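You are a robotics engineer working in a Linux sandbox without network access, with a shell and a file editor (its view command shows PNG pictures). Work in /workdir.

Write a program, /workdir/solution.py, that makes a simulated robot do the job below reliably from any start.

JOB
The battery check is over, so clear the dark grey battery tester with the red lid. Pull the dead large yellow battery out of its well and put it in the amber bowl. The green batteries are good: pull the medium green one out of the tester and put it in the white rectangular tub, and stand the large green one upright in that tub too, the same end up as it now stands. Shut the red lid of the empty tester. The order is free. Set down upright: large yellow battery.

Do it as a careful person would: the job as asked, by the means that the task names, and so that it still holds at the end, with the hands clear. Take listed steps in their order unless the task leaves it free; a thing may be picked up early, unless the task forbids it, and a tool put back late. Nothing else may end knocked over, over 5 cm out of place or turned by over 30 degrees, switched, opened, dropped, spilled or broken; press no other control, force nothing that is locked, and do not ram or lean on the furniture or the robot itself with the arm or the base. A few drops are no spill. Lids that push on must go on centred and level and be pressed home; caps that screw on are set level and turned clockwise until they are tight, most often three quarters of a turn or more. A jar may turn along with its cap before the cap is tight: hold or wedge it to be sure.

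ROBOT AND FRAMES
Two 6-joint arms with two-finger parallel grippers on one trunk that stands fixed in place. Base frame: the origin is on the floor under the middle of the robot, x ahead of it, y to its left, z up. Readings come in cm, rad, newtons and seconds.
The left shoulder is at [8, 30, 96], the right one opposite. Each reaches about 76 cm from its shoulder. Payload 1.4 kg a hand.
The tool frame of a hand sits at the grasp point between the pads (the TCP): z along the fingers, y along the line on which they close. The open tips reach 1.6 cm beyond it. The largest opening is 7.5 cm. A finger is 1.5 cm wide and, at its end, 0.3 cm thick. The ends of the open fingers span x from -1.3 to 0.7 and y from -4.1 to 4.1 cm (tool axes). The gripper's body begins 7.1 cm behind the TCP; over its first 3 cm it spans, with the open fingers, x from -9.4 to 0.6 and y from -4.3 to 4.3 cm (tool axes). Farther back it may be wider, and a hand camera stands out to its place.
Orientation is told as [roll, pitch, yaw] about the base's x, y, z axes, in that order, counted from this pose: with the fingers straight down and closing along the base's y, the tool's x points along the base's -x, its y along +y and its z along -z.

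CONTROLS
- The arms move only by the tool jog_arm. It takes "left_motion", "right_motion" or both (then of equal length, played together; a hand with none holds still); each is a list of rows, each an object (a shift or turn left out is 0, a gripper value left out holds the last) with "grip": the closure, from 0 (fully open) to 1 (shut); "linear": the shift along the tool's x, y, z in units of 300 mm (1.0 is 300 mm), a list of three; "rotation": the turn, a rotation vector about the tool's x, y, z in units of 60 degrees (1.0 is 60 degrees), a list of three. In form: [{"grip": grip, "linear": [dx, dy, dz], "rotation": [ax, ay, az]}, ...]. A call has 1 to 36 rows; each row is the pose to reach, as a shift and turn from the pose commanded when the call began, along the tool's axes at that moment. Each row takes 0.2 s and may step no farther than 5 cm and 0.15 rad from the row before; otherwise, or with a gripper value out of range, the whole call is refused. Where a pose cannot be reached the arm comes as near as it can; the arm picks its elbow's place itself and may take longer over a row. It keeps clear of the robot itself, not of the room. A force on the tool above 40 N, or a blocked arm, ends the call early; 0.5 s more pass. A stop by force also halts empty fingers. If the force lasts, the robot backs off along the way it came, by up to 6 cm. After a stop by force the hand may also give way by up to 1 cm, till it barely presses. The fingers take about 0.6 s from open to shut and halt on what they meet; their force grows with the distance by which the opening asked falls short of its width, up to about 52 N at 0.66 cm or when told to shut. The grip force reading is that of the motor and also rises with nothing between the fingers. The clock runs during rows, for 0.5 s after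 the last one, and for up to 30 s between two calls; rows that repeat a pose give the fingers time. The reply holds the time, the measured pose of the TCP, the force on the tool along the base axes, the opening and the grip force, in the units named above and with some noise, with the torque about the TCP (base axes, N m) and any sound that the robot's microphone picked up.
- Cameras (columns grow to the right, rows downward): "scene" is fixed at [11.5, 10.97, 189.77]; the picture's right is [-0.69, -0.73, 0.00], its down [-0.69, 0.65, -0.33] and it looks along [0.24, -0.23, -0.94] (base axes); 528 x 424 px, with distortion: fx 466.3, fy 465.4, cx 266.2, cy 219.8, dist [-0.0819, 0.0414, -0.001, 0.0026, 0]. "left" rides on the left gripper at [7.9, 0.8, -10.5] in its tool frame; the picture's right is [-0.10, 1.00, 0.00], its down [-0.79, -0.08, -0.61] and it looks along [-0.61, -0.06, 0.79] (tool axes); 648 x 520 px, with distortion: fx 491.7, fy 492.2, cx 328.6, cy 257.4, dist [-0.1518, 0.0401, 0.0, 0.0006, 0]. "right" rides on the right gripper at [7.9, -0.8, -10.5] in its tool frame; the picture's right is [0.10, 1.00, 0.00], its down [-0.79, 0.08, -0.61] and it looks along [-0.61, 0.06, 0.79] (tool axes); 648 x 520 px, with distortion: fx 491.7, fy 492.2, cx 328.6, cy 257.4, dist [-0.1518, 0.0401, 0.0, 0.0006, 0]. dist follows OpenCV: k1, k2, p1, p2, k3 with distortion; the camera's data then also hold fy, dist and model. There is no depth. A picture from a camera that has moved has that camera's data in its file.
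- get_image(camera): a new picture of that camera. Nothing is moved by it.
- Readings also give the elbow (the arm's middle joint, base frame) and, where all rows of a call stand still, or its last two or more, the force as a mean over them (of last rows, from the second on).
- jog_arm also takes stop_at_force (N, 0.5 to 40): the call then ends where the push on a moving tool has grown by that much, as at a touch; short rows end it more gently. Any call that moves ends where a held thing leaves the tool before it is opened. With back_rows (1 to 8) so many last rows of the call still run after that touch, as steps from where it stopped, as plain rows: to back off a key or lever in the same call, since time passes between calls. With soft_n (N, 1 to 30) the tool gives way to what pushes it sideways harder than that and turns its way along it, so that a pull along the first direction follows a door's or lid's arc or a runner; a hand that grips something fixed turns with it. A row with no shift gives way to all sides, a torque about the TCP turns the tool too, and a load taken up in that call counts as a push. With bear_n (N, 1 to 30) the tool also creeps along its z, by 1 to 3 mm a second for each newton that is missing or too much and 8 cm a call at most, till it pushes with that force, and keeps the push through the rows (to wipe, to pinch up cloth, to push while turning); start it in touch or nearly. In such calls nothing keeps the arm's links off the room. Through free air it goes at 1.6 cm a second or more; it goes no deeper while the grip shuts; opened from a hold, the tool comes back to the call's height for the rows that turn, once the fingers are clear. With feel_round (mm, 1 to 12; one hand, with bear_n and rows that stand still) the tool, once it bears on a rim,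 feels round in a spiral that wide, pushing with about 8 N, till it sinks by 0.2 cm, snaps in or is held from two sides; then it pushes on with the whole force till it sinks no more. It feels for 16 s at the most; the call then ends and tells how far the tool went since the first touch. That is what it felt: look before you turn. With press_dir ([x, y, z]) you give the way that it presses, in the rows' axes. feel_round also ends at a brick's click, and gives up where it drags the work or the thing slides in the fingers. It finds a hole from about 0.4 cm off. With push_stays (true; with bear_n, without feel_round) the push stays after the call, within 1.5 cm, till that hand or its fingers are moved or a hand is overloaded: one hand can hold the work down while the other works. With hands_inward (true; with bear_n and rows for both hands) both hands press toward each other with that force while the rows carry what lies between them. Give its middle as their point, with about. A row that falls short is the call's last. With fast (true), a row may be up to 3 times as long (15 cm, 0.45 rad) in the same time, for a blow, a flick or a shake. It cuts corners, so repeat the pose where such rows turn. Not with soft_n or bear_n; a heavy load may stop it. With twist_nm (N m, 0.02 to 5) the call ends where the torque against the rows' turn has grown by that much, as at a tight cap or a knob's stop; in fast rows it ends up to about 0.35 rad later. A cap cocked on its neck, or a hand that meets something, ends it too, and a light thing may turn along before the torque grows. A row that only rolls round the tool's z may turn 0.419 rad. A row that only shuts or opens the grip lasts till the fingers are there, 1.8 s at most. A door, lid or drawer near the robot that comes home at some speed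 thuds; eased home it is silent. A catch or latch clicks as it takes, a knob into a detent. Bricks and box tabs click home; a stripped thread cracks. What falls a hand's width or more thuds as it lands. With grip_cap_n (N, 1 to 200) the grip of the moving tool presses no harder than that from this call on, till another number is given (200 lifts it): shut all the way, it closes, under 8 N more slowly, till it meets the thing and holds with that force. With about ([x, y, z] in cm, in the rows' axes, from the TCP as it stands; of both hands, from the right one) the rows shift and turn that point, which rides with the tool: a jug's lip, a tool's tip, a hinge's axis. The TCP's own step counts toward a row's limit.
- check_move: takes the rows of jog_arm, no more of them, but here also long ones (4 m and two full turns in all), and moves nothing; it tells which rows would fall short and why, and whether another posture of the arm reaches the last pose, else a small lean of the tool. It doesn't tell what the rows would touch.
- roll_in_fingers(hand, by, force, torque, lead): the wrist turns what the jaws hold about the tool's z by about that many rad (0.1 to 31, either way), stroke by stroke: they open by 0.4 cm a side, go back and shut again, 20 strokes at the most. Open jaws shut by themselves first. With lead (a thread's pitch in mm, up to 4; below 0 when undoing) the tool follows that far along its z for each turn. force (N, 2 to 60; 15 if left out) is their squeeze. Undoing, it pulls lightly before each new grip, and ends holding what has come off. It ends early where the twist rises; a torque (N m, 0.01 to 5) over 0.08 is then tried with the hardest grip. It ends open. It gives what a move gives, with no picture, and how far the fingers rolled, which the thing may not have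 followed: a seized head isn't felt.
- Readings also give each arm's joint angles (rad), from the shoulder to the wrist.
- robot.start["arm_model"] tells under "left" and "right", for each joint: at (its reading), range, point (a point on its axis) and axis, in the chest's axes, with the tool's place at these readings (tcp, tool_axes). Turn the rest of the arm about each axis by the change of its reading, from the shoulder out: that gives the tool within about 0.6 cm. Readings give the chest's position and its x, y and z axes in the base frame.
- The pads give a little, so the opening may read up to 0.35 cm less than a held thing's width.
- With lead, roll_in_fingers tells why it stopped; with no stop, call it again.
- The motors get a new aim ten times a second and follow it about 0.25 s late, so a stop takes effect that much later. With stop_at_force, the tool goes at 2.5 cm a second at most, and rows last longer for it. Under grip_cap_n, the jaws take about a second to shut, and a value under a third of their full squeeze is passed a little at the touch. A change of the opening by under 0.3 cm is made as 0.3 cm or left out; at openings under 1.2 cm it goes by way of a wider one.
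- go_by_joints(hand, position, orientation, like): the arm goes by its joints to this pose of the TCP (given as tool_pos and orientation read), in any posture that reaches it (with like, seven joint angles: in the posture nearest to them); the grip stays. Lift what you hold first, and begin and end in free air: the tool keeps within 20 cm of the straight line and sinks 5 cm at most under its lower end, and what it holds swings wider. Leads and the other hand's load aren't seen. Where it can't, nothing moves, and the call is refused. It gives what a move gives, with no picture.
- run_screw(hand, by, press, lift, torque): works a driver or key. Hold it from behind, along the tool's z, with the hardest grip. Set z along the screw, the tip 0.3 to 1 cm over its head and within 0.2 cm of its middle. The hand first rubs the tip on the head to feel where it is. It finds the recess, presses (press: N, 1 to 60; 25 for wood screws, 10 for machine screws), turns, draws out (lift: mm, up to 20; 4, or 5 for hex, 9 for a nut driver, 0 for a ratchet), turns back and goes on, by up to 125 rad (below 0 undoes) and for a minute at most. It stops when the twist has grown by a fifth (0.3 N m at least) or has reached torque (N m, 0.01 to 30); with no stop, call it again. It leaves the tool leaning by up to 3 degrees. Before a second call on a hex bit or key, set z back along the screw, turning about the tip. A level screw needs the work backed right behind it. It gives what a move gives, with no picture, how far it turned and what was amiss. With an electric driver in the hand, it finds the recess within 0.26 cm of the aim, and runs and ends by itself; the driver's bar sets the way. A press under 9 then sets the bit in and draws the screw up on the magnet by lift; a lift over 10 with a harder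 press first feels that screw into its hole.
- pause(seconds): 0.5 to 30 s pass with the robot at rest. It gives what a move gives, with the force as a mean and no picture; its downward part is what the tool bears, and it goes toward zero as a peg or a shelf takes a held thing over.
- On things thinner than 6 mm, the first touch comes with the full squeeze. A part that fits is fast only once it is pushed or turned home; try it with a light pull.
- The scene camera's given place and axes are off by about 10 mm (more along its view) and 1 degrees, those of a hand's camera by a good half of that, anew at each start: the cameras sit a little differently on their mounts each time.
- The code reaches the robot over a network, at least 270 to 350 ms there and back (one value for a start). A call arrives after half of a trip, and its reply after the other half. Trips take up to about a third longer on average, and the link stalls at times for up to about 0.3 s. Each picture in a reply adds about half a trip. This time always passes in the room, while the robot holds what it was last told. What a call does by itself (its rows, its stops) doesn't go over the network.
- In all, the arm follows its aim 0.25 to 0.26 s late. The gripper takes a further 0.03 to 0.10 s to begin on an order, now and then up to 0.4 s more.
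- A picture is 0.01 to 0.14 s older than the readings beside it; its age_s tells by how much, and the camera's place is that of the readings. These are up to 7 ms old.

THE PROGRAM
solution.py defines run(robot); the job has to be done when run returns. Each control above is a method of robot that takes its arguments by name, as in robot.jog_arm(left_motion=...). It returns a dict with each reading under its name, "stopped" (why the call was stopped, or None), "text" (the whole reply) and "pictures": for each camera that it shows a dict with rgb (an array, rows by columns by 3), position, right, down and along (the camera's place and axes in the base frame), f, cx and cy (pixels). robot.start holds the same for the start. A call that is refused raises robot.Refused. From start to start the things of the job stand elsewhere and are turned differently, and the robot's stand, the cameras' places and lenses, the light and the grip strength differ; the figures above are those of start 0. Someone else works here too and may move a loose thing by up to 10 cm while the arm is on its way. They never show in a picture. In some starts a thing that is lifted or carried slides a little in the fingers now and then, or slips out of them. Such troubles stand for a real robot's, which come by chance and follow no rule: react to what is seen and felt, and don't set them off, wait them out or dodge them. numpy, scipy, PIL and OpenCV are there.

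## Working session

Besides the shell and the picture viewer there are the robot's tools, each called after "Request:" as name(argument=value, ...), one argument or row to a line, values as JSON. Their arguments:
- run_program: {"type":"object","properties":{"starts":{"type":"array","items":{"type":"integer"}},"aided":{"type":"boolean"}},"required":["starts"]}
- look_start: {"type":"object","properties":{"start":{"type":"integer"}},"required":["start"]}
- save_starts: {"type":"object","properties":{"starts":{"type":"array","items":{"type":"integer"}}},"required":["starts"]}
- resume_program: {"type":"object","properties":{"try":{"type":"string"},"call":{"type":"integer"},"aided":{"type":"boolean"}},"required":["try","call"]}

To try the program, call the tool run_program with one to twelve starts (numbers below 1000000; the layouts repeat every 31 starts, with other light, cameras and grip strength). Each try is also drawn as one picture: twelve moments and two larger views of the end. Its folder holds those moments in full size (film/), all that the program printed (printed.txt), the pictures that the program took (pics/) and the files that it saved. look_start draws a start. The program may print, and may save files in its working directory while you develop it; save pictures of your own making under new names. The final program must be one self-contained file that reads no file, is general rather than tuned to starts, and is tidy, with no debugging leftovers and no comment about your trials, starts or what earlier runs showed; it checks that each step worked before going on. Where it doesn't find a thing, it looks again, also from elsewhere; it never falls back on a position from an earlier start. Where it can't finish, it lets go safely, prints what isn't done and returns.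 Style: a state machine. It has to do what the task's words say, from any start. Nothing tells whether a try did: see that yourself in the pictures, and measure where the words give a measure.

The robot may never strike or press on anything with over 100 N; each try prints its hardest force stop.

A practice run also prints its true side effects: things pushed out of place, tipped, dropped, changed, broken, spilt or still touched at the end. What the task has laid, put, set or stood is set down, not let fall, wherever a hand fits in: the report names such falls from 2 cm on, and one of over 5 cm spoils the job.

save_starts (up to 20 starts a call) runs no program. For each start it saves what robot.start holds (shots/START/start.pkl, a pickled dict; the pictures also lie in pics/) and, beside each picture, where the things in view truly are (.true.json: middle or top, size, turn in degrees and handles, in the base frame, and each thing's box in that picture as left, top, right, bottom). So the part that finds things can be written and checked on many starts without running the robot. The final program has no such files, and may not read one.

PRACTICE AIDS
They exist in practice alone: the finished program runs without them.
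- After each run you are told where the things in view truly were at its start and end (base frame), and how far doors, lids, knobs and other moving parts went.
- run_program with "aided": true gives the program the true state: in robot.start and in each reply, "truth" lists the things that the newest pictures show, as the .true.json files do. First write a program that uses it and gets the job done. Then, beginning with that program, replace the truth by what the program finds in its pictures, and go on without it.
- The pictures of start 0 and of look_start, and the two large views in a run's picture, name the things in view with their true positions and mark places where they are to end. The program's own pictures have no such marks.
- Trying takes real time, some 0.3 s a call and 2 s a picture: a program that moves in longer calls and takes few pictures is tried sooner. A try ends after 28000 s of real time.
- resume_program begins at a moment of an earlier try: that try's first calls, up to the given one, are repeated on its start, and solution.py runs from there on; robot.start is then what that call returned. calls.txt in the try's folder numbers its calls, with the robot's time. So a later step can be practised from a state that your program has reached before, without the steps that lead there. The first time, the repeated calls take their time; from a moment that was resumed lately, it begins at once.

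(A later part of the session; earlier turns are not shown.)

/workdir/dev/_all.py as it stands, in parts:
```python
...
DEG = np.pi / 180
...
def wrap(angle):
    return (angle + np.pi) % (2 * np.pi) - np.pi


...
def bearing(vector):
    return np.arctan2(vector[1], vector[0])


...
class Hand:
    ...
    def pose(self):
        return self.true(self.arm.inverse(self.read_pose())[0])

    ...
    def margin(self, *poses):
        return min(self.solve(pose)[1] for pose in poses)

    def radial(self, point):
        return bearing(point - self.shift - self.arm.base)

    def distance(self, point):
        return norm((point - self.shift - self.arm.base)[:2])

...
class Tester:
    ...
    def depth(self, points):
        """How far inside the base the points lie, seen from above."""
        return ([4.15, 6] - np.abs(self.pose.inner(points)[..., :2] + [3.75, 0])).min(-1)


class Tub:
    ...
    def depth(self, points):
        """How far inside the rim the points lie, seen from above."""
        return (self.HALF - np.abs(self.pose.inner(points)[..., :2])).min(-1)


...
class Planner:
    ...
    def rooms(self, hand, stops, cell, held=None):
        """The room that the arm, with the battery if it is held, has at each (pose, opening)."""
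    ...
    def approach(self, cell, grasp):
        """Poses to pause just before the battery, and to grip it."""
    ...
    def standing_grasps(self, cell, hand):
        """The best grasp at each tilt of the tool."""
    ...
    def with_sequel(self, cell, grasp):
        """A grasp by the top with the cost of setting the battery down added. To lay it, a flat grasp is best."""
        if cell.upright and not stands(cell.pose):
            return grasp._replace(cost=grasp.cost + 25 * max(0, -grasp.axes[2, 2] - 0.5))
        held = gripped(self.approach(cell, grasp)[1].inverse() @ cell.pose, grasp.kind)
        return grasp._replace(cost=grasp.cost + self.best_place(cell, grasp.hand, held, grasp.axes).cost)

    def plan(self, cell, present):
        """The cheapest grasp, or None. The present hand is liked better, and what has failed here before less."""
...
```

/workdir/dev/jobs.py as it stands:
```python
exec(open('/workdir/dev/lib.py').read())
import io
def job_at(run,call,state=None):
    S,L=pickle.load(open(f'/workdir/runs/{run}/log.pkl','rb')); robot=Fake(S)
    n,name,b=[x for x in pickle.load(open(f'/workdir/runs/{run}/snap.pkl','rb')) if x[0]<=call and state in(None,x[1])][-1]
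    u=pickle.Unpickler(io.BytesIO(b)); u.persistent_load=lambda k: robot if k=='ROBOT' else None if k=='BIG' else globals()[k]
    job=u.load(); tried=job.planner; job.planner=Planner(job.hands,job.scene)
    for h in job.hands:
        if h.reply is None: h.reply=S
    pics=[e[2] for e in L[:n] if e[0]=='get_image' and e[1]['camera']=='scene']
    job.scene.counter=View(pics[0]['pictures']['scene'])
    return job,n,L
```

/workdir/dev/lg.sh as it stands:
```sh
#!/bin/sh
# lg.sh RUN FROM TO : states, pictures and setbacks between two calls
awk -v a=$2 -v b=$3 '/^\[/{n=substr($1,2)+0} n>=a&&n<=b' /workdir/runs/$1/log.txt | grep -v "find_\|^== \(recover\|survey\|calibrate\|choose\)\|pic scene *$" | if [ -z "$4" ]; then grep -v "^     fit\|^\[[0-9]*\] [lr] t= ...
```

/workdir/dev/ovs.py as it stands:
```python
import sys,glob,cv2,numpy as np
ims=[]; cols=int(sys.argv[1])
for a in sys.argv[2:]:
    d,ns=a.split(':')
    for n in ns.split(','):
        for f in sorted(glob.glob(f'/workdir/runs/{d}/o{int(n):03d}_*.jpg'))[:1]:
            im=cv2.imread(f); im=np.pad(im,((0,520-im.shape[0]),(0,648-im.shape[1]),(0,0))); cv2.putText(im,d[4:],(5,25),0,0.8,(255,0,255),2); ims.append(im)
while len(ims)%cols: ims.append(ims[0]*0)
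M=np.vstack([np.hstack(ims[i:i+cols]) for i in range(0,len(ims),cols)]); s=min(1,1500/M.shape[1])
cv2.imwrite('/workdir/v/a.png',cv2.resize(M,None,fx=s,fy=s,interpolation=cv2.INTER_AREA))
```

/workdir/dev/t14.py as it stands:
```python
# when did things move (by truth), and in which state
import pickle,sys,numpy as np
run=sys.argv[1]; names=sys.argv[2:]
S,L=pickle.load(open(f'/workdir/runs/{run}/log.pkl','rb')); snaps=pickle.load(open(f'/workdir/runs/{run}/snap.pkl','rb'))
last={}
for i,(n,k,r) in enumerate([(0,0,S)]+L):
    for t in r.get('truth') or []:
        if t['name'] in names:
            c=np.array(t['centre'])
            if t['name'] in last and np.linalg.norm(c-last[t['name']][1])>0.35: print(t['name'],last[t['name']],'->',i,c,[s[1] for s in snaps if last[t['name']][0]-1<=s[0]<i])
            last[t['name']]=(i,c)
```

Request:
run_program(
  starts=[248,251,254,257,260,263,266,270],
  aided=true,
)

```text
start 248: the program ran to its end; ended at 453 s after 245 calls; force stops 0; side effects: none; picture: runs/077_start248/film.png
truly, at the start (base frame, cm): large battery middle [52.0, -6.6, 95.6], turned -90.0 degrees; amber bowl middle [51.6, 9.9, 93.6], turned -72.0 degrees; medium battery middle [52.0, -10.8, 96.2], turned -90.0 degrees; battery tub middle [44.2, -32.2, 93.4], turned -9.0 degrees; large battery middle [39.8, -19.0, 94.4], turned 147.0 degrees; battery tester lid middle [55.4, -10.0, 101.3], turned to 100.0 degrees (shut 0.0, open 100.0); led candle middle [59.1, 27.4, 99.4], turned 10.0 degrees; led candle middle [60.6, -37.7, 99.3], turned 60.0 degrees; banana stand middle [65.1, 45.7, 106.5], turned -90.0 degrees
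truly, at the end (base frame, cm): large battery middle [50.5, 7.9, 95.0], turned -61.0 degrees; amber bowl middle [51.6, 10.0, 93.6], turned -72.0 degrees; medium battery middle [40.9, -31.8, 93.1], turned -94.0 degrees; battery tub middle [44.2, -32.3, 93.4], turned -10.0 degrees; large battery middle [49.3, -32.5, 94.8], turned 121.0 degrees; battery tester lid middle [52.5, -10.4, 99.2], turned to -0.0 degrees (shut 0.0, open 100.0); led candle middle [60.6, -37.7, 99.3], turned 60.0 degrees; led candle middle [59.1, 27.4, 99.4], turned 10.0 degrees; banana stand middle [65.1, 45.7, 106.5], turned -90.0 degrees; bunch of bananas middle [62.8, -62.6, 107.7], turned -90.0 degrees; battery tester middle [51.0, -10.4, 95.0], turned -89.0 degrees; headlamp head middle [46.0, -78.9, 95.0], turned to 0.0 degrees (shut 0.0, open 60.0)
truly, parts that move: battery tester lid turns from 0 (shut) to 100 (open) degrees: 100 at the start, -0 to 100 on the way, -0 at the end; headlamp head turns from 0 (shut) to 60 (open) degrees: 0 at the start, 0 to 0 on the way, 0 at the end; two-way radio talk key slides from 0 (shut) to 2 (open) mm: -0 at the start, -0 to -0 on the way, -0 at the end; two-way radio clear key slides from 0 (shut) to 1 (open) mm: -0 at the start, -0 to -0 on the way, -0 at the end; two-way radio zero key slides from 0 (shut) to 1 (open) mm: -0 at the start, -0 to -0 on the way, -0 at the end; two-way radio enter key slides from 0 (shut) to 1 (open) mm: -0 at the start, -0 to -0 on the way, -0 at the end; two-way radio weather key slides from 0 (shut) to 2 (open) mm: -0 at the start, -0 to -0 on the way, -0 at the end; two-way radio one key slides from 0 (shut) to 1 (open) mm: -0 at the start, -0 to -0 on the way, -0 at the end
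carry: staged drop
carry: staged drop
carry: staged drop
The job is done.

start 251: the program ran to its end; ended at 627 s after 358 calls; force stops 0; side effects: none; picture: runs/077_start251/film.png
truly, at the start (base frame, cm): large battery middle [67.0, 18.4, 95.6], turned -90.0 degrees; amber bowl middle [60.0, 37.0, 93.6], turned 85.0 degrees; medium battery middle [67.0, 14.2, 96.2], turned -90.0 degrees; battery tub middle [60.8, -12.8, 93.4], turned -81.0 degrees; large battery middle [54.0, 11.7, 94.4], turned -51.0 degrees; battery tester lid middle [70.4, 15.0, 101.3], turned to 100.0 degrees (shut 0.0, open 100.0); battery tester middle [66.2, 15.0, 95.0], turned -90.0 degrees; headlamp head middle [61.0, -53.9, 95.0], turned to 0.0 degrees (shut 0.0, open 60.0); headlamp switch middle [61.7, -54.0, 98.2], slid to -0.0 (shut 0.0, open 0.2); headlamp middle [65.4, -54.4, 95.8], turned -96.0 degrees; led candle middle [75.6, -12.7, 99.3], turned 60.0 degrees; headlamp band middle [69.0, -60.7, 93.1], its own corners [[63.3, -58.0, 91.5], [64.1, -50.4, 91.5], [64.1, -50.4, 94.7], [63.3, -58.0, 94.7]], 18% lying open; led candle middle [74.1, 52.4, 99.4], turned 10.0 degrees; bunch of bananas middle [77.8, -37.6, 107.7], turned -90.0 degrees; banana stand middle [80.2, -35.8, 106.5], turned -90.0 degrees; led candle middle [74.4, -53.5, 100.6], turned 110.0 degrees
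truly, at the end (base frame, cm): large battery middle [61.6, 36.6, 95.0], turned 13.0 degrees; amber bowl middle [60.0, 37.0, 93.6], turned 85.0 degrees; medium battery middle [61.0, -14.9, 94.3], turned -89.0 degrees; battery tub middle [60.8, -12.8, 93.4], turned -81.0 degrees; large battery middle [59.8, -8.3, 94.8], turned -73.0 degrees; battery tester lid middle [67.4, 15.1, 99.2], turned to -0.0 degrees (shut 0.0, open 100.0); headlamp switch middle [61.7, -54.0, 98.2], slid to -0.0 (shut 0.0, open 0.2); headlamp head middle [61.0, -53.9, 95.0], turned to 0.0 degrees (shut 0.0, open 60.0); tail cap middle [60.5, -70.7, 107.2], turned -160.0 degrees; headlamp middle [65.4, -54.4, 95.8], turned -96.0 degrees; short flashlight switch middle [59.9, -68.9, 95.8], slid to -0.0 (shut 0.0, open 0.2); short flashlight middle [60.5, -70.7, 98.8], turned -160.0 degrees
truly, parts that move: battery tester lid turns from 0 (shut) to 100 (open) degrees: 100 at the start, -0 to 100 on the way, -0 at the end; headlamp head turns from 0 (shut) to 60 (open) degrees: 0 at the start, 0 to 0 on the way, 0 at the end; headlamp switch slides from 0 (shut) to 2 (open) mm: -0 at the start, -0 to -0 on the way, -0 at the end; short flashlight switch slides from 0 (shut) to 2 (open) mm: -0 at the start, -0 to -0 on the way, -0 at the end; two-way radio talk key slides from 0 (shut) to 2 (open) mm: -0 at the start, -0 to -0 on the way, -0 at the end; tap lever turns from 0 (shut) to 35 (open) degrees: 0 at the start, 0 to 0 on the way, 0 at the end; two-way radio weather key slides from 0 (shut) to 2 (open) mm: -0 at the start, -0 to -0 on the way, -0 at the end; two-way radio one key slides from 0 (shut) to 1 (open) mm: -0 at the start, -0 to -0 on the way, -0 at the end
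carry: staged drop
carry: the left arm stopped: out of reach
reach: the fingers could not be lined up with the large yellow battery
search: the left arm stopped: out of reach
carry: the left arm stopped: stopped in row 5 (left hand): the held thing left the tool; the commanded pose is now the measured one
recover: the left arm stopped: stopped in row 1 (left hand): the held thing left the tool; the commanded pose is now the measured one
The job is done.

start 254: the program ran to its end; ended at 546 s after 311 calls; force stops 0; side effects: none; picture: runs/077_start254/film.png
truly, at the start (base frame, cm): large battery middle [67.0, 18.4, 95.6], turned -90.0 degrees; amber bowl middle [55.7, 35.9, 93.6], turned 161.0 degrees; medium battery middle [67.0, 14.2, 96.2], turned -90.0 degrees; battery tub middle [55.5, -17.0, 93.4], turned -39.0 degrees; large battery middle [48.6, 14.5, 94.4], turned 44.0 degrees; battery tester lid middle [70.4, 15.0, 101.3], turned to 100.0 degrees (shut 0.0, open 100.0); headlamp head middle [61.0, -53.9, 95.0], turned to 0.0 degrees (shut 0.0, open 60.0); headlamp switch middle [61.7, -54.0, 98.2], slid to -0.0 (shut 0.0, open 0.2); headlamp middle [65.4, -54.4, 95.8], turned -96.0 degrees; battery tester middle [66.2, 15.0, 95.0], turned -90.0 degrees; led candle middle [75.6, -12.7, 99.3], turned 60.0 degrees; headlamp band middle [69.0, -60.7, 93.1], its own corners [[63.3, -58.0, 91.5], [64.1, -50.4, 91.5], [64.1, -50.4, 94.7], [63.3, -58.0, 94.7]], 18% lying open; bunch of bananas middle [77.8, -37.6, 107.7], turned -90.0 degrees; banana stand middle [80.2, -35.8, 106.5], turned -90.0 degrees; led candle middle [74.4, -53.5, 100.6], turned 110.0 degrees
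truly, at the end (base frame, cm): large battery middle [57.6, 35.2, 95.0], turned 162.0 degrees; amber bowl middle [56.0, 36.0, 93.6], turned 156.0 degrees; medium battery middle [53.6, -13.6, 93.1], turned 4.0 degrees; battery tub middle [55.4, -16.6, 93.4], turned -39.0 degrees; large battery middle [56.5, -19.5, 94.8], turned 40.0 degrees; battery tester lid middle [67.4, 15.2, 99.2], turned to -0.0 degrees (shut 0.0, open 100.0); headlamp switch middle [61.7, -54.0, 98.2], slid to -0.0 (shut 0.0, open 0.2); headlamp head middle [61.0, -53.9, 95.0], turned to 0.0 degrees (shut 0.0, open 60.0); tail cap middle [60.5, -70.7, 107.2], turned -160.0 degrees; short flashlight switch middle [59.9, -68.9, 95.8], slid to -0.0 (shut 0.0, open 0.2)
truly, parts that move: battery tester lid turns from 0 (shut) to 100 (open) degrees: 100 at the start, -0 to 100 on the way, -0 at the end; headlamp head turns from 0 (shut) to 60 (open) degrees: 0 at the start, 0 to 0 on the way, 0 at the end; headlamp switch slides from 0 (shut) to 2 (open) mm: -0 at the start, -0 to -0 on the way, -0 at the end; two-way radio weather key slides from 0 (shut) to 2 (open) mm: -0 at the start, -0 to -0 on the way, -0 at the end; two-way radio one key slides from 0 (shut) to 1 (open) mm: -0 at the start, -0 to -0 on the way, -0 at the end; two-way radio two key slides from 0 (shut) to 1 (open) mm: -0 at the start, -0 to -0 on the way, -0 at the end; two-way radio four key slides from 0 (shut) to 1 (open) mm: -0 at the start, -0 to -0 on the way, -0 at the end; two-way radio seven key slides from 0 (shut) to 1 (open) mm: -0 at the start, -0 to -0 on the way, -0 at the end
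carry: staged drop
carry: staged drop
The job is done.

start 257: the program ran to its end; ended at 377 s after 210 calls; force stops 0; side effects: none; picture: runs/077_start257/film.png
truly, at the start (base frame, cm): large battery middle [57.0, 8.4, 95.6], turned -90.0 degrees; amber bowl middle [44.1, 32.8, 93.6], turned 179.0 degrees; medium battery middle [57.0, 4.2, 96.2], turned -90.0 degrees; battery tub middle [47.3, -16.2, 93.4], turned 117.0 degrees; large battery middle [41.4, 9.5, 94.4], turned -101.0 degrees; battery tester lid middle [60.4, 5.0, 101.3], turned to 100.0 degrees (shut 0.0, open 100.0); led candle middle [65.6, -22.7, 99.3], turned 60.0 degrees; headlamp head middle [51.0, -63.9, 95.0], turned to 0.0 degrees (shut 0.0, open 60.0); led candle middle [64.1, 42.4, 99.4], turned 10.0 degrees; headlamp switch middle [51.7, -64.0, 98.2], slid to -0.0 (shut 0.0, open 0.2); battery tester middle [56.2, 5.0, 95.0], turned -90.0 degrees; headlamp middle [55.4, -64.4, 95.8], turned -96.0 degrees
truly, at the end (base frame, cm): large battery middle [45.3, 31.3, 95.0], turned -74.0 degrees; amber bowl middle [44.1, 32.8, 93.6], turned 179.0 degrees; medium battery middle [46.1, -11.4, 94.3], turned -140.0 degrees; battery tub middle [47.3, -16.2, 93.4], turned 117.0 degrees; large battery middle [49.6, -18.6, 94.8], turned -139.0 degrees; battery tester lid middle [57.5, 5.1, 99.2], turned to -0.0 degrees (shut 0.0, open 100.0); headlamp switch middle [51.7, -64.0, 98.2], slid to -0.0 (shut 0.0, open 0.2); headlamp head middle [51.0, -63.9, 95.0], turned to 0.0 degrees (shut 0.0, open 60.0); led candle middle [64.1, 42.4, 99.4], turned 10.0 degrees; headlamp middle [55.4, -64.4, 95.8], turned -96.0 degrees; bunch of bananas middle [67.8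, -47.6, 107.7], turned -90.0 degrees; led candle middle [64.4, -63.5, 100.6], turned 110.0 degrees
truly, parts that move: battery tester lid turns from 0 (shut) to 100 (open) degrees: 100 at the start, -0 to 100 on the way, -0 at the end; headlamp head turns from 0 (shut) to 60 (open) degrees: 0 at the start, 0 to 0 on the way, 0 at the end; headlamp switch slides from 0 (shut) to 2 (open) mm: -0 at the start, -0 to -0 on the way, -0 at the end; two-way radio weather key slides from 0 (shut) to 2 (open) mm: -0 at the start, -0 to -0 on the way, -0 at the end; two-way radio one key slides from 0 (shut) to 1 (open) mm: -0 at the start, -0 to -0 on the way, -0 at the end; two-way radio four key slides from 0 (shut) to 1 (open) mm: -0 at the start, -0 to -0 on the way, -0 at the end; two-way radio seven key slides from 0 (shut) to 1 (open) mm: -0 at the start, -0 to -0 on the way, -0 at the end; two-way radio two key slides from 0 (shut) to 1 (open) mm: -0 at the start, -0 to -0 on the way, -0 at the end
carry: staged drop
carry: staged drop
The job is done.

start 260: the program ran to its end; ended at 622 s after 347 calls; force stops 0; side effects: none; picture: runs/077_start260/film.png
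truly, at the start (base frame, cm): large battery middle [67.0, 18.4, 95.6], turned -90.0 degrees; amber bowl middle [59.8, 36.2, 93.6], turned 165.0 degrees; medium battery middle [67.0, 14.2, 96.2], turned -90.0 degrees; battery tub middle [59.9, -11.5, 93.4], turned 116.0 degrees; large battery middle [53.4, 16.3, 94.4], turned 9.0 degrees; battery tester lid middle [70.4, 15.0, 101.3], turned to 100.0 degrees (shut 0.0, open 100.0); battery tester middle [66.2, 15.0, 95.0], turned -90.0 degrees; led candle middle [75.6, -12.7, 99.3], turned 60.0 degrees; led candle middle [74.1, 52.4, 99.4], turned 10.0 degrees; headlamp band middle [69.0, -60.7, 93.1], its own corners [[63.3, -58.0, 91.5], [64.1, -50.4, 91.5], [64.1, -50.4, 94.7], [63.3, -58.0, 94.7]], 18% lying open; bunch of bananas middle [77.8, -37.6, 107.7], turned -90.0 degrees; banana stand middle [80.2, -35.8, 106.5], turned -90.0 degrees
truly, at the end (base frame, cm): large battery middle [60.7, 35.5, 95.0], turned 12.0 degrees; amber bowl middle [59.8, 36.2, 93.6], turned 165.0 degrees; medium battery middle [60.3, -14.7, 93.1], turned -74.0 degrees; battery tub middle [59.9, -11.5, 93.4], turned 116.0 degrees; large battery middle [58.4, -7.7, 94.8], turned -6.0 degrees; battery tester lid middle [68.2, 14.9, 99.2], turned to -0.0 degrees (shut 0.0, open 100.0); headlamp switch middle [61.7, -54.0, 98.2], slid to -0.0 (shut 0.0, open 0.2); headlamp head middle [61.0, -53.9, 95.0], turned to 0.0 degrees (shut 0.0, open 60.0); tail cap middle [60.5, -70.7, 107.2], turned -160.0 degrees; short flashlight switch middle [59.9, -68.9, 95.8], slid to -0.0 (shut 0.0, open 0.2)
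truly, parts that move: battery tester lid turns from 0 (shut) to 100 (open) degrees: 100 at the start, -0 to 100 on the way, -0 at the end; headlamp head turns from 0 (shut) to 60 (open) degrees: 0 at the start, 0 to 0 on the way, 0 at the end; two-way radio talk key slides from 0 (shut) to 2 (open) mm: -0 at the start, -0 to -0 on the way, -0 at the end; headlamp switch slides from 0 (shut) to 2 (open) mm: -0 at the start, -0 to -0 on the way, -0 at the end; tap lever turns from 0 (shut) to 35 (open) degrees: 0 at the start, 0 to 0 on the way, 0 at the end; two-way radio one key slides from 0 (shut) to 1 (open) mm: -0 at the start, -0 to -0 on the way, -0 at the end; two-way radio four key slides from 0 (shut) to 1 (open) mm: -0 at the start, -0 to -0 on the way, -0 at the end; two-way radio seven key slides from 0 (shut) to 1 (open) mm: -0 at the start, -0 to -0 on the way, -0 at the end
carry: staged drop
carry: staged drop
reach: something is in the way of the fingers
carry: staged drop
The job is done.

start 263: the program ran to its end; ended at 744 s after 407 calls; force stops 0; side effects: none; picture: runs/077_start263/film.png
truly, at the start (base frame, cm): large battery middle [67.0, 18.4, 95.6], turned -90.0 degrees; amber bowl middle [65.4, 34.7, 93.6], turned 4.0 degrees; medium battery middle [67.0, 14.2, 96.2], turned -90.0 degrees; battery tub middle [57.5, -13.4, 93.4], turned 123.0 degrees; large battery middle [50.3, 2.4, 94.4], turned 145.0 degrees; battery tester lid middle [70.4, 15.0, 101.3], turned to 100.0 degrees (shut 0.0, open 100.0); battery tester middle [66.2, 15.0, 95.0], turned -90.0 degrees; headlamp middle [65.4, -54.4, 95.8], turned -96.0 degrees; led candle middle [75.6, -12.7, 99.3], turned 60.0 degrees; led candle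 middle [74.1, 52.4, 99.4], turned 10.0 degrees; headlamp band middle [69.0, -60.7, 93.1], its own corners [[63.3, -58.0, 91.5], [64.1, -50.4, 91.5], [64.1, -50.4, 94.7], [63.3, -58.0, 94.7]], 18% lying open; bunch of bananas middle [77.8, -37.6, 107.7], turned -90.0 degrees; banana stand middle [80.2, -35.8, 106.5], turned -90.0 degrees; led candle middle [74.4, -53.5, 100.6], turned 110.0 degrees
truly, at the end (base frame, cm): large battery middle [66.4, 33.8, 95.0], turned 132.0 degrees; amber bowl middle [65.4, 34.7, 93.6], turned 4.0 degrees; medium battery middle [54.6, -10.4, 93.1], turned -63.0 degrees; battery tub middle [57.1, -14.9, 93.4], turned 130.0 degrees; large battery middle [60.8, -16.8, 94.8], turned 49.0 degrees; battery tester lid middle [67.4, 15.2, 99.2], turned to -0.0 degrees (shut 0.0, open 100.0); headlamp switch middle [61.7, -54.0, 98.2], slid to -0.0 (shut 0.0, open 0.2); headlamp head middle [61.0, -53.9, 95.0], turned to 0.0 degrees (shut 0.0, open 60.0); headlamp middle [65.4, -54.4, 95.8], turned -96.0 degrees; tail cap middle [60.5, -70.7, 107.2], turned -160.0 degrees; short flashlight switch middle [59.9, -68.9, 95.8], slid to -0.0 (shut 0.0, open 0.2)
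truly, parts that move: battery tester lid turns from 0 (shut) to 100 (open) degrees: 100 at the start, -0 to 100 on the way, -0 at the end; two-way radio talk key slides from 0 (shut) to 2 (open) mm: -0 at the start, -0 to -0 on the way, -0 at the end; two-way radio power knob turns from 0 (shut) to 240 (open) degrees: 0 at the start, 0 to 0 on the way, 0 at the end; two-way radio weather key slides from 0 (shut) to 2 (open) mm: -0 at the start, -0 to -0 on the way, -0 at the end; two-way radio one key slides from 0 (shut) to 1 (open) mm: -0 at the start, -0 to -0 on the way, -0 at the end; two-way radio two key slides from 0 (shut) to 1 (open) mm: -0 at the start, -0 to -0 on the way, -0 at the end; headlamp head turns from 0 (shut) to 60 (open) degrees: 0 at the start, 0 to 0 on the way, 0 at the end; headlamp switch slides from 0 (shut) to 2 (open) mm: -0 at the start, -0 to -0 on the way, -0 at the end
carry: staged drop
carry: staged drop
carry: staged drop
carry: the right arm stopped: stopped in row 9 (right hand): the held thing left the tool; the commanded pose is now the measured one
The job is done.

start 266: the simulator could not run this start; take another

start 270: the program ran to its end; ended at 876 s after 407 calls; force stops 0; side effects: candle tipped; c cell1 on the floor; candle was pushed out of place; spare tray was pushed out of place; picture: runs/077_start270/film.png
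truly, at the start (base frame, cm): large battery middle [67.0, 18.4, 95.6], turned -90.0 degrees; amber bowl middle [65.7, 34.3, 93.6], turned -100.0 degrees; medium battery middle [67.0, 14.2, 96.2], turned -90.0 degrees; battery tub middle [56.4, -19.6, 93.4], turned 159.0 degrees; large battery middle [47.6, 10.7, 94.4], turned 9.0 degrees; battery tester lid middle [70.4, 15.0, 101.3], turned to 100.0 degrees (shut 0.0, open 100.0); battery tester middle [66.2, 15.0, 95.0], turned -90.0 degrees; headlamp head middle [61.0, -53.9, 95.0], turned to 0.0 degrees (shut 0.0, open 60.0); led candle middle [74.1, 52.4, 99.4], turned 10.0 degrees; headlamp middle [65.4, -54.4, 95.8], turned -96.0 degrees
truly, at the end (base frame, cm): large battery middle [66.6, 33.7, 95.0], turned -76.0 degrees; amber bowl middle [65.7, 34.3, 93.6], turned -100.0 degrees; medium battery middle [33.6, -2.4, 1.3], turned 128.0 degrees; battery tub middle [64.2, -7.5, 93.4], turned -124.0 degrees; large battery middle [62.2, -10.6, 94.8], turned 51.0 degrees; battery tester lid middle [67.1, 15.2, 99.2], turned to -0.0 degrees (shut 0.0, open 100.0); headlamp switch middle [61.7, -54.0, 98.2], slid to -0.0 (shut 0.0, open 0.2); headlamp head middle [61.0, -53.9, 95.0], turned to 0.0 degrees (shut 0.0, open 60.0); tail cap middle [60.5, -70.7, 107.2], turned -160.0 degrees; short flashlight switch middle [59.9, -68.9, 95.8], slid to -0.0 (shut 0.0, open 0.2); headlamp middle [65.4, -54.4, 95.8], turned -96.0 degrees; short flashlight middle [60.5, -70.7, 98.8], turned -160.0 degrees
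truly, parts that move: battery tester lid turns from 0 (shut) to 100 (open) degrees: 100 at the start, -0 to 100 on the way, -0 at the end; headlamp head turns from 0 (shut) to 60 (open) degrees: 0 at the start, 0 to 0 on the way, 0 at the end; candle switch slides from 0 (shut) to 8 (open) mm: 8 at the start, 8 to 8 on the way, 8 at the end; two-way radio weather key slides from 0 (shut) to 2 (open) mm: -0 at the start, -0 to -0 on the way, -0 at the end; two-way radio one key slides from 0 (shut) to 1 (open) mm: -0 at the start, -0 to -0 on the way, -0 at the end; two-way radio four key slides from 0 (shut) to 1 (open) mm: -0 at the start, -0 to -0 on the way, -0 at the end; two-way radio seven key slides from 0 (shut) to 1 (open) mm: -0 at the start, -0 to -0 on the way, -0 at the end; two-way radio two key slides from 0 (shut) to 1 (open) mm: -0 at the start, -0 to -0 on the way, -0 at the end
reach: the large green battery has moved
carry: staged drop
close: the fingers did not close on the large green battery alone
aim: the large green battery is not where it was
carry: staged drop
search: the medium green battery was not found
search: the medium green battery was not found
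search: the medium green battery was not found
search: the medium green battery was not found
search: the medium green battery was not found
Not done: the medium green battery is not set down in the tub
```

```bash
cd /workdir && python3 dev/t14.py 077_start270 'battery tub' 'led candle' | grep -v "candle" | head; awk '/^\[/{n=$1} /^!!/{print n, substr($0,1,130)} /^== aim/{print n,substr($0,1,190)}' runs/077_start270/log.txt | head -24
```

```text
battery tub (105, array([ 56.7, -19.2,  93.4])) -> 106 [ 59.3 -16.9  93.4] []
battery tub (106, array([ 59.3, -16.9,  93.4])) -> 107 [ 59.3 -16.7  93.8] []
battery tub (110, array([ 59.5, -16.4,  94.2])) -> 111 [65.2 -6.7 93.4] ['close']
battery tub (111, array([65.2, -6.7, 93.4])) -> 112 [64.6 -7.3 93.4] ['close', 'recover']
battery tub (112, array([64.6, -7.3, 93.4])) -> 113 [64.1 -7.5 93.4] ['recover', 'survey']
[25] == aim large green battery top o5.8 ruNone push None right t 45 tilt 45 yaw 43 slope 0 skew 0 at [45.66 11.22 94.34] up [0. 0. 1.]
[35] !! SETBACK reach the large green battery has moved
[44] == aim large green battery top o5.8 ruNone push None right t 45 tilt 45 yaw 35 slope 0 skew 0 at [48.5   2.5  94.15] up [0. 0. 1.]
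[63] !! staged drop large green battery [ 53.26  -7.48 100.25]
[65] !! SETBACK carry staged drop
[77] == aim large green battery top o5.8 ruNone push None right t 45 tilt 45 yaw 52 slope 0 skew 0 at [54.85 -8.05 94.61] up [0. 0. 1.]
[111] !! SETBACK close the fingers did not close on the large green battery alone
[116] == aim large green battery top o4.0 ruNone push None right t 58 tilt 58 yaw 53 slope 0 skew 0 at [53.56 -7.45 93.93] up [0. 0. 1.]
[119] !! SETBACK aim the large green battery is not where it was
[129] == aim large green battery top o5.8 ruNone push None right t 52 tilt 52 yaw -11 slope 0 skew 0 at [53.64 -1.32 94.8 ] up [0. 0. 1.]
[167] == aim large yellow battery top o4.0 ruNone push None left t 58 tilt 58 yaw -11 slope 0 skew 0 at [65.52 19.28 95.65] up [0. 0. 1.]
[211] == aim medium green battery top o3.9 ruNone push None left t 60 tilt 60 yaw -14 slope 0 skew 0 at [65.23 15.43 96.43] up [0. 0. 1.]
[227] !! staged drop medium green battery [64.51 14.6  99.17]
[229] !! SETBACK carry staged drop
[261] !! SETBACK search the medium green battery was not found
[290] !! SETBACK search the medium green battery was not found
[319] !! SETBACK search the medium green battery was not found
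[348] !! SETBACK search the medium green battery was not found
[377] !! SETBACK search the medium green battery was not found
```

```bash
cd /workdir && dev/lg.sh 077_start270 63 114 all | grep -v "fit.*f=0.[0-5]" | cut -c1-200; python3 dev/ovs.py 3 077_start270:76,80,88,94,100,103
```

```text
[63] r t=133 n=12 read=[ 55.21  -8.49 100.55] F=[7.7 3.7 1. ] w=3.18 gf=55.9  
!! staged drop large green [ 53.26  -7.48 100.25]
[64] r t=135 n=3 read=[ 55.49  -8.37 101.26] F=[5.7 1.4 0.7] w=6.47 gf=0.0  
[65] r t=136 n=3 read=[ 55.52  -8.41 101.39] F=[-0.8 -0.6 -1.6] w=0.0 gf=43.1  
!! SETBACK carry staged drop
[66] r t=138 n=3 read=[ 55.53  -8.41 101.41] F=[-0.8 -0.7 -2. ] w=0.0 gf=43.1  
[67] r t=140 n=3 read=[ 55.53  -8.39 101.44] F=[ 0.8  0.1 -1.1] w=5.81 gf=0.0  
[68] r t=141 n=4 read=[ 52.88  -9.62 106.28] F=[ 2.3  0.6 -2.1] w=7.51 gf=0.0  
[69] r t=146 n=19 read=[ 28.49 -43.64 108.61] F=[-0.7  1.4 -2.1] w=7.51 gf=0.0  
[70] pic scene large[55.4, -8.5, 94.4]
== search large green 
     patches []
[72] r t=153 n=18 read=[ 46.52 -11.41 106.92] F=[-10.   -5.9  -7.6] w=7.51 gf=0.0  
[73] pic right 
     fit [53.73 -7.89 94.03] up=[0.   0.02 1.  ] f=0.79 
     end_evidence 0.4
== examine large green 
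[74] r t=160 n=22 read=[ 29.04 -19.33 106.89] F=[2.1 0.3 3.1] w=7.51 gf=0.1  
[75] pic right 
     fit [54.8  -8.01 93.86] up=[0.01 0.01 1.  ] f=0.92 
     end_evidence 0.14
[76] r t=164 n=14 read=[ 28.11  -9.36 106.71] F=[ 0.5 -4.4 -4.3] w=7.51 gf=0.0  
[77] pic right 
     fit [54.85 -8.05 94.61] up=[0.01 0.01 1.  ] f=0.89 
     end_evidence 0.35
     plan ('large green', ('right', 'top', 11.1))
== aim large green top o5.8 ruNone push None right t 45 tilt 45 yaw 52 slope 0 skew 0 at [54.85 -8.05 94.61] up [0. 0. 1.]
[78] r t=171 n=24 read=[ 48.57 -17.48 106.38] F=[-6.8  0.2 -2.6] w=7.51 gf=0.0  
[79] r t=173 n=5 read=[ 51.32 -16.54 100.79] F=[-1.4 -0.8  1.1] w=7.51 gf=0.1  
[80] pic right 
     fit [53.56 -7.45 93.93] up=[-0.    0.01  1.  ] f=0.81 
     end_evidence 0.98
[81] r t=175 n=4 read=[ 53.22 -12.19  96.34] F=[-6.4 -2.6 -1.9] w=5.81 gf=0.1  
== reach large green 
[82] r t=176 n=3 read=[ 53.97 -11.37  95.69] F=[-4.8 -2.  -0.9] w=5.81 gf=0.0  
[83] r t=178 n=1 read=[ 54.   -11.35  95.67] F=[3.  0.2 3.3] w=5.81 gf=0.1  
[84] r t=179 n=1 read=[ 54.02 -11.31  95.53] F=[-5.6 -2.6 -0.2] w=5.81 gf=0.2  
[85] r t=180 n=1 read=[ 54.   -11.34  95.49] F=[ 0.9 -0.1  4.6] w=5.81 gf=0.2  
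[86] r t=181 n=1 read=[ 53.75 -11.51  95.31] F=[-0.3 -0.4  2.8] w=5.81 gf=0.1  
[87] pic right tub[56.6, -19.4, 93.4]
     fit [53.38 -7.21 94.09] up=[-0.    0.02  1.  ] f=0.62 
[88] r t=183 n=1 read=[ 53.71 -11.44  95.33] F=[-1.8 -0.2 -0.6] w=5.81 gf=0.0  
[89] r t=184 n=1 read=[ 53.75 -11.38  95.29] F=[-3.2 -1.4  1.8] w=5.81 gf=0.3  
[90] r t=185 n=1 read=[ 53.73 -11.4   95.27] F=[ 1.5 -0.6  3.6] w=5.81 gf=0.3  
[91] r t=186 n=1 read=[ 53.71 -11.41  95.25] F=[ 1.1 -0.5  3.9] w=5.81 gf=0.2  
[92] r t=187 n=1 read=[ 53.72 -11.42  95.19] F=[-1.1 -1.1  4.4] w=5.81 gf=0.0  
[93] pic right tub[56.6, -19.3, 93.4]
     fit [52.9  -8.02 94.16] up=[0.02 0.02 1.  ] f=0.68 tool [-0.53  0.4   3.31]
[94] r t=188 n=1 read=[ 53.79 -11.35  95.27] F=[-2.6 -1.  -0.5] w=5.81 gf=0.0  
[95] r t=190 n=1 read=[ 53.78 -11.35  95.25] F=[4.3 0.8 5.9] w=5.81 gf=0.0  
[96] r t=191 n=1 read=[ 53.8  -11.36  95.22] F=[-1.6 -0.8  1.4] w=5.81 gf=0.0  
[97] r t=192 n=1 read=[ 53.68 -11.36  95.22] F=[-0.9  0.   1. ] w=5.81 gf=0.1  
[98] r t=193 n=1 read=[ 53.65 -11.39  95.18] F=[-1.4 -0.8  2.5] w=5.81 gf=0.0  
[99] pic right tub[56.7, -19.2, 93.4]
[100] r t=194 n=1 read=[ 53.65 -11.39  95.18] F=[-1.6 -1.3  2.5] w=5.81 gf=0.0  
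[101] r t=195 n=1 read=[ 53.66 -11.49  95.13] F=[-4.3  0.   2.7] w=5.81 gf=0.2  
[102] r t=196 n=1 read=[ 53.6  -11.41  95.12] F=[-2.  -0.2  3.5] w=5.81 gf=0.0  
[103] r t=198 n=1 read=[ 53.6  -11.42  95.12] F=[-1.2 -0.3  4.2] w=5.81 gf=0.1  
[104] r t=199 n=1 read=[ 53.59 -11.41  95.1 ] F=[2.6 0.6 6.7] w=5.81 gf=0.5  
[105] pic right 
[106] r t=202 n=8 read=[55.55 -9.15 95.13] F=[-7.1 -2.5  3.5] w=5.81 gf=0.1  
[107] r t=203 n=1 read=[55.63 -8.88 95.11] F=[-0.7 -1.5  5.5] w=5.81 gf=0.1  
[108] r t=204 n=1 read=[55.72 -8.71 95.05] F=[-5.2 -2.9  5.2] w=5.81 gf=0.1  
[109] r t=205 n=1 read=[55.86 -8.59 94.9 ] F=[-9.3 -3.7  4.2] w=5.81 gf=0.1  
[110] r t=206 n=1 read=[55.85 -8.58 94.88] F=[-6.8 -2.2  4. ] w=5.81 gf=0.6  
== close large green 
[111] r t=208 n=3 read=[55.57 -8.27 94.69] F=[-1.1 -0.5  5.5] w=0.22 gf=56.0  
!! SETBACK close the fingers did not close on the large green alone
[112] r t=209 n=3 read=[54.49 -8.46 92.63] F=[ 1.1 -0.6  2.9] w=5.81 gf=0.1  
[113] r t=212 n=7 read=[53.13 -9.9  96.64] F=[ 1.3  0.8 -1.5] w=5.81 gf=0.0  
[114] r t=214 n=5 read=[ 50.69 -10.98 102.77] F=[ 0.5  1.4 -1.9] w=7.51 gf=0.1  
```

```bash
cd /workdir && cat > dev/t16.py <<'EOF'
exec(open('/workdir/dev/jobs.py').read())
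run,call=sys.argv[1],int(sys.argv[2])
job,n,L=job_at(run,call,'aim'); c=job.cell; P=job.planner; sc=job.scene
print(c.pose.p,'tub',sc.tub.pose.p,bearing(sc.tub.pose.R[:,0])/DEG,'depth',sc.tub.depth(c.pose.p),[h.distance(c.pose.p) for h in job.hands])
if len(sys.argv)>3: P.TILTS=np.arange(10,69,5)*DEG
for h in job.hands:
    for g in P.standing_grasps(c,h):
        if g.cost<np.inf:
            b,gr=P.approach(c,g)
            print(h.side,f"tilt {np.arccos(-g.axes[2,2])/DEG:.0f} turn {wrap(bearing(g.axes[:,2])-h.radial(c.pose.p))/DEG:.0f} cost {g.cost:.1f} +seq {P.with_sequel(c,g).cost:.1f} margin {h.margin(b,gr):.1f} rooms",P.rooms(h,[(b,g.opening),(gr,g.opening)],c))
g=P.plan(c,job.hand); print(g.hand.side,g.cost,np.arccos(-g.axes[2,2])/DEG)
EOF
python3 dev/t16.py 077_start270 77 x; python3 dev/ovs.py 3 077_start270:73,80,87
```

```text
[54.85 -8.05 94.61] tub [ 54.75 -18.25  91.4 ] 160.0 depth -2.6219646803831758 [np.float64(65.28914234522125), np.float64(56.713575262844714)]
left tilt 55 turn 0 cost 35.7 +seq 39.6 margin 2.5 rooms [-0.51 -1.25]
left tilt 60 turn -30 cost 27.2 +seq 28.7 margin 1.9 rooms [ 0.81 -1.07]
left tilt 65 turn 0 cost 26.0 +seq 31.5 margin 6.2 rooms [-0.55 -1.07]
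right tilt 35 turn -10 cost 31.5 +seq 32.5 margin 1.9 rooms [-0.2  -0.89]
right tilt 40 turn 30 cost 12.3 +seq 13.3 margin 2.4 rooms [-0.61  0.31]
right tilt 45 turn 30 cost 10.4 +seq 11.1 margin 4.3 rooms [-0.62  0.16]
right tilt 50 turn -20 cost 35.9 +seq 36.6 margin 7.4 rooms [-0.58 -1.06]
right tilt 55 turn 10 cost 34.8 +seq 35.5 margin 10.1 rooms [-0.34 -0.55]
right tilt 60 turn 0 cost 30.7 +seq 31.4 margin 12.4 rooms [-0.35 -0.23]
right tilt 65 turn 0 cost 26.0 +seq 29.8 margin 14.3 rooms [-0.42 -0.42]
right 11.090045650795416 45.0
```

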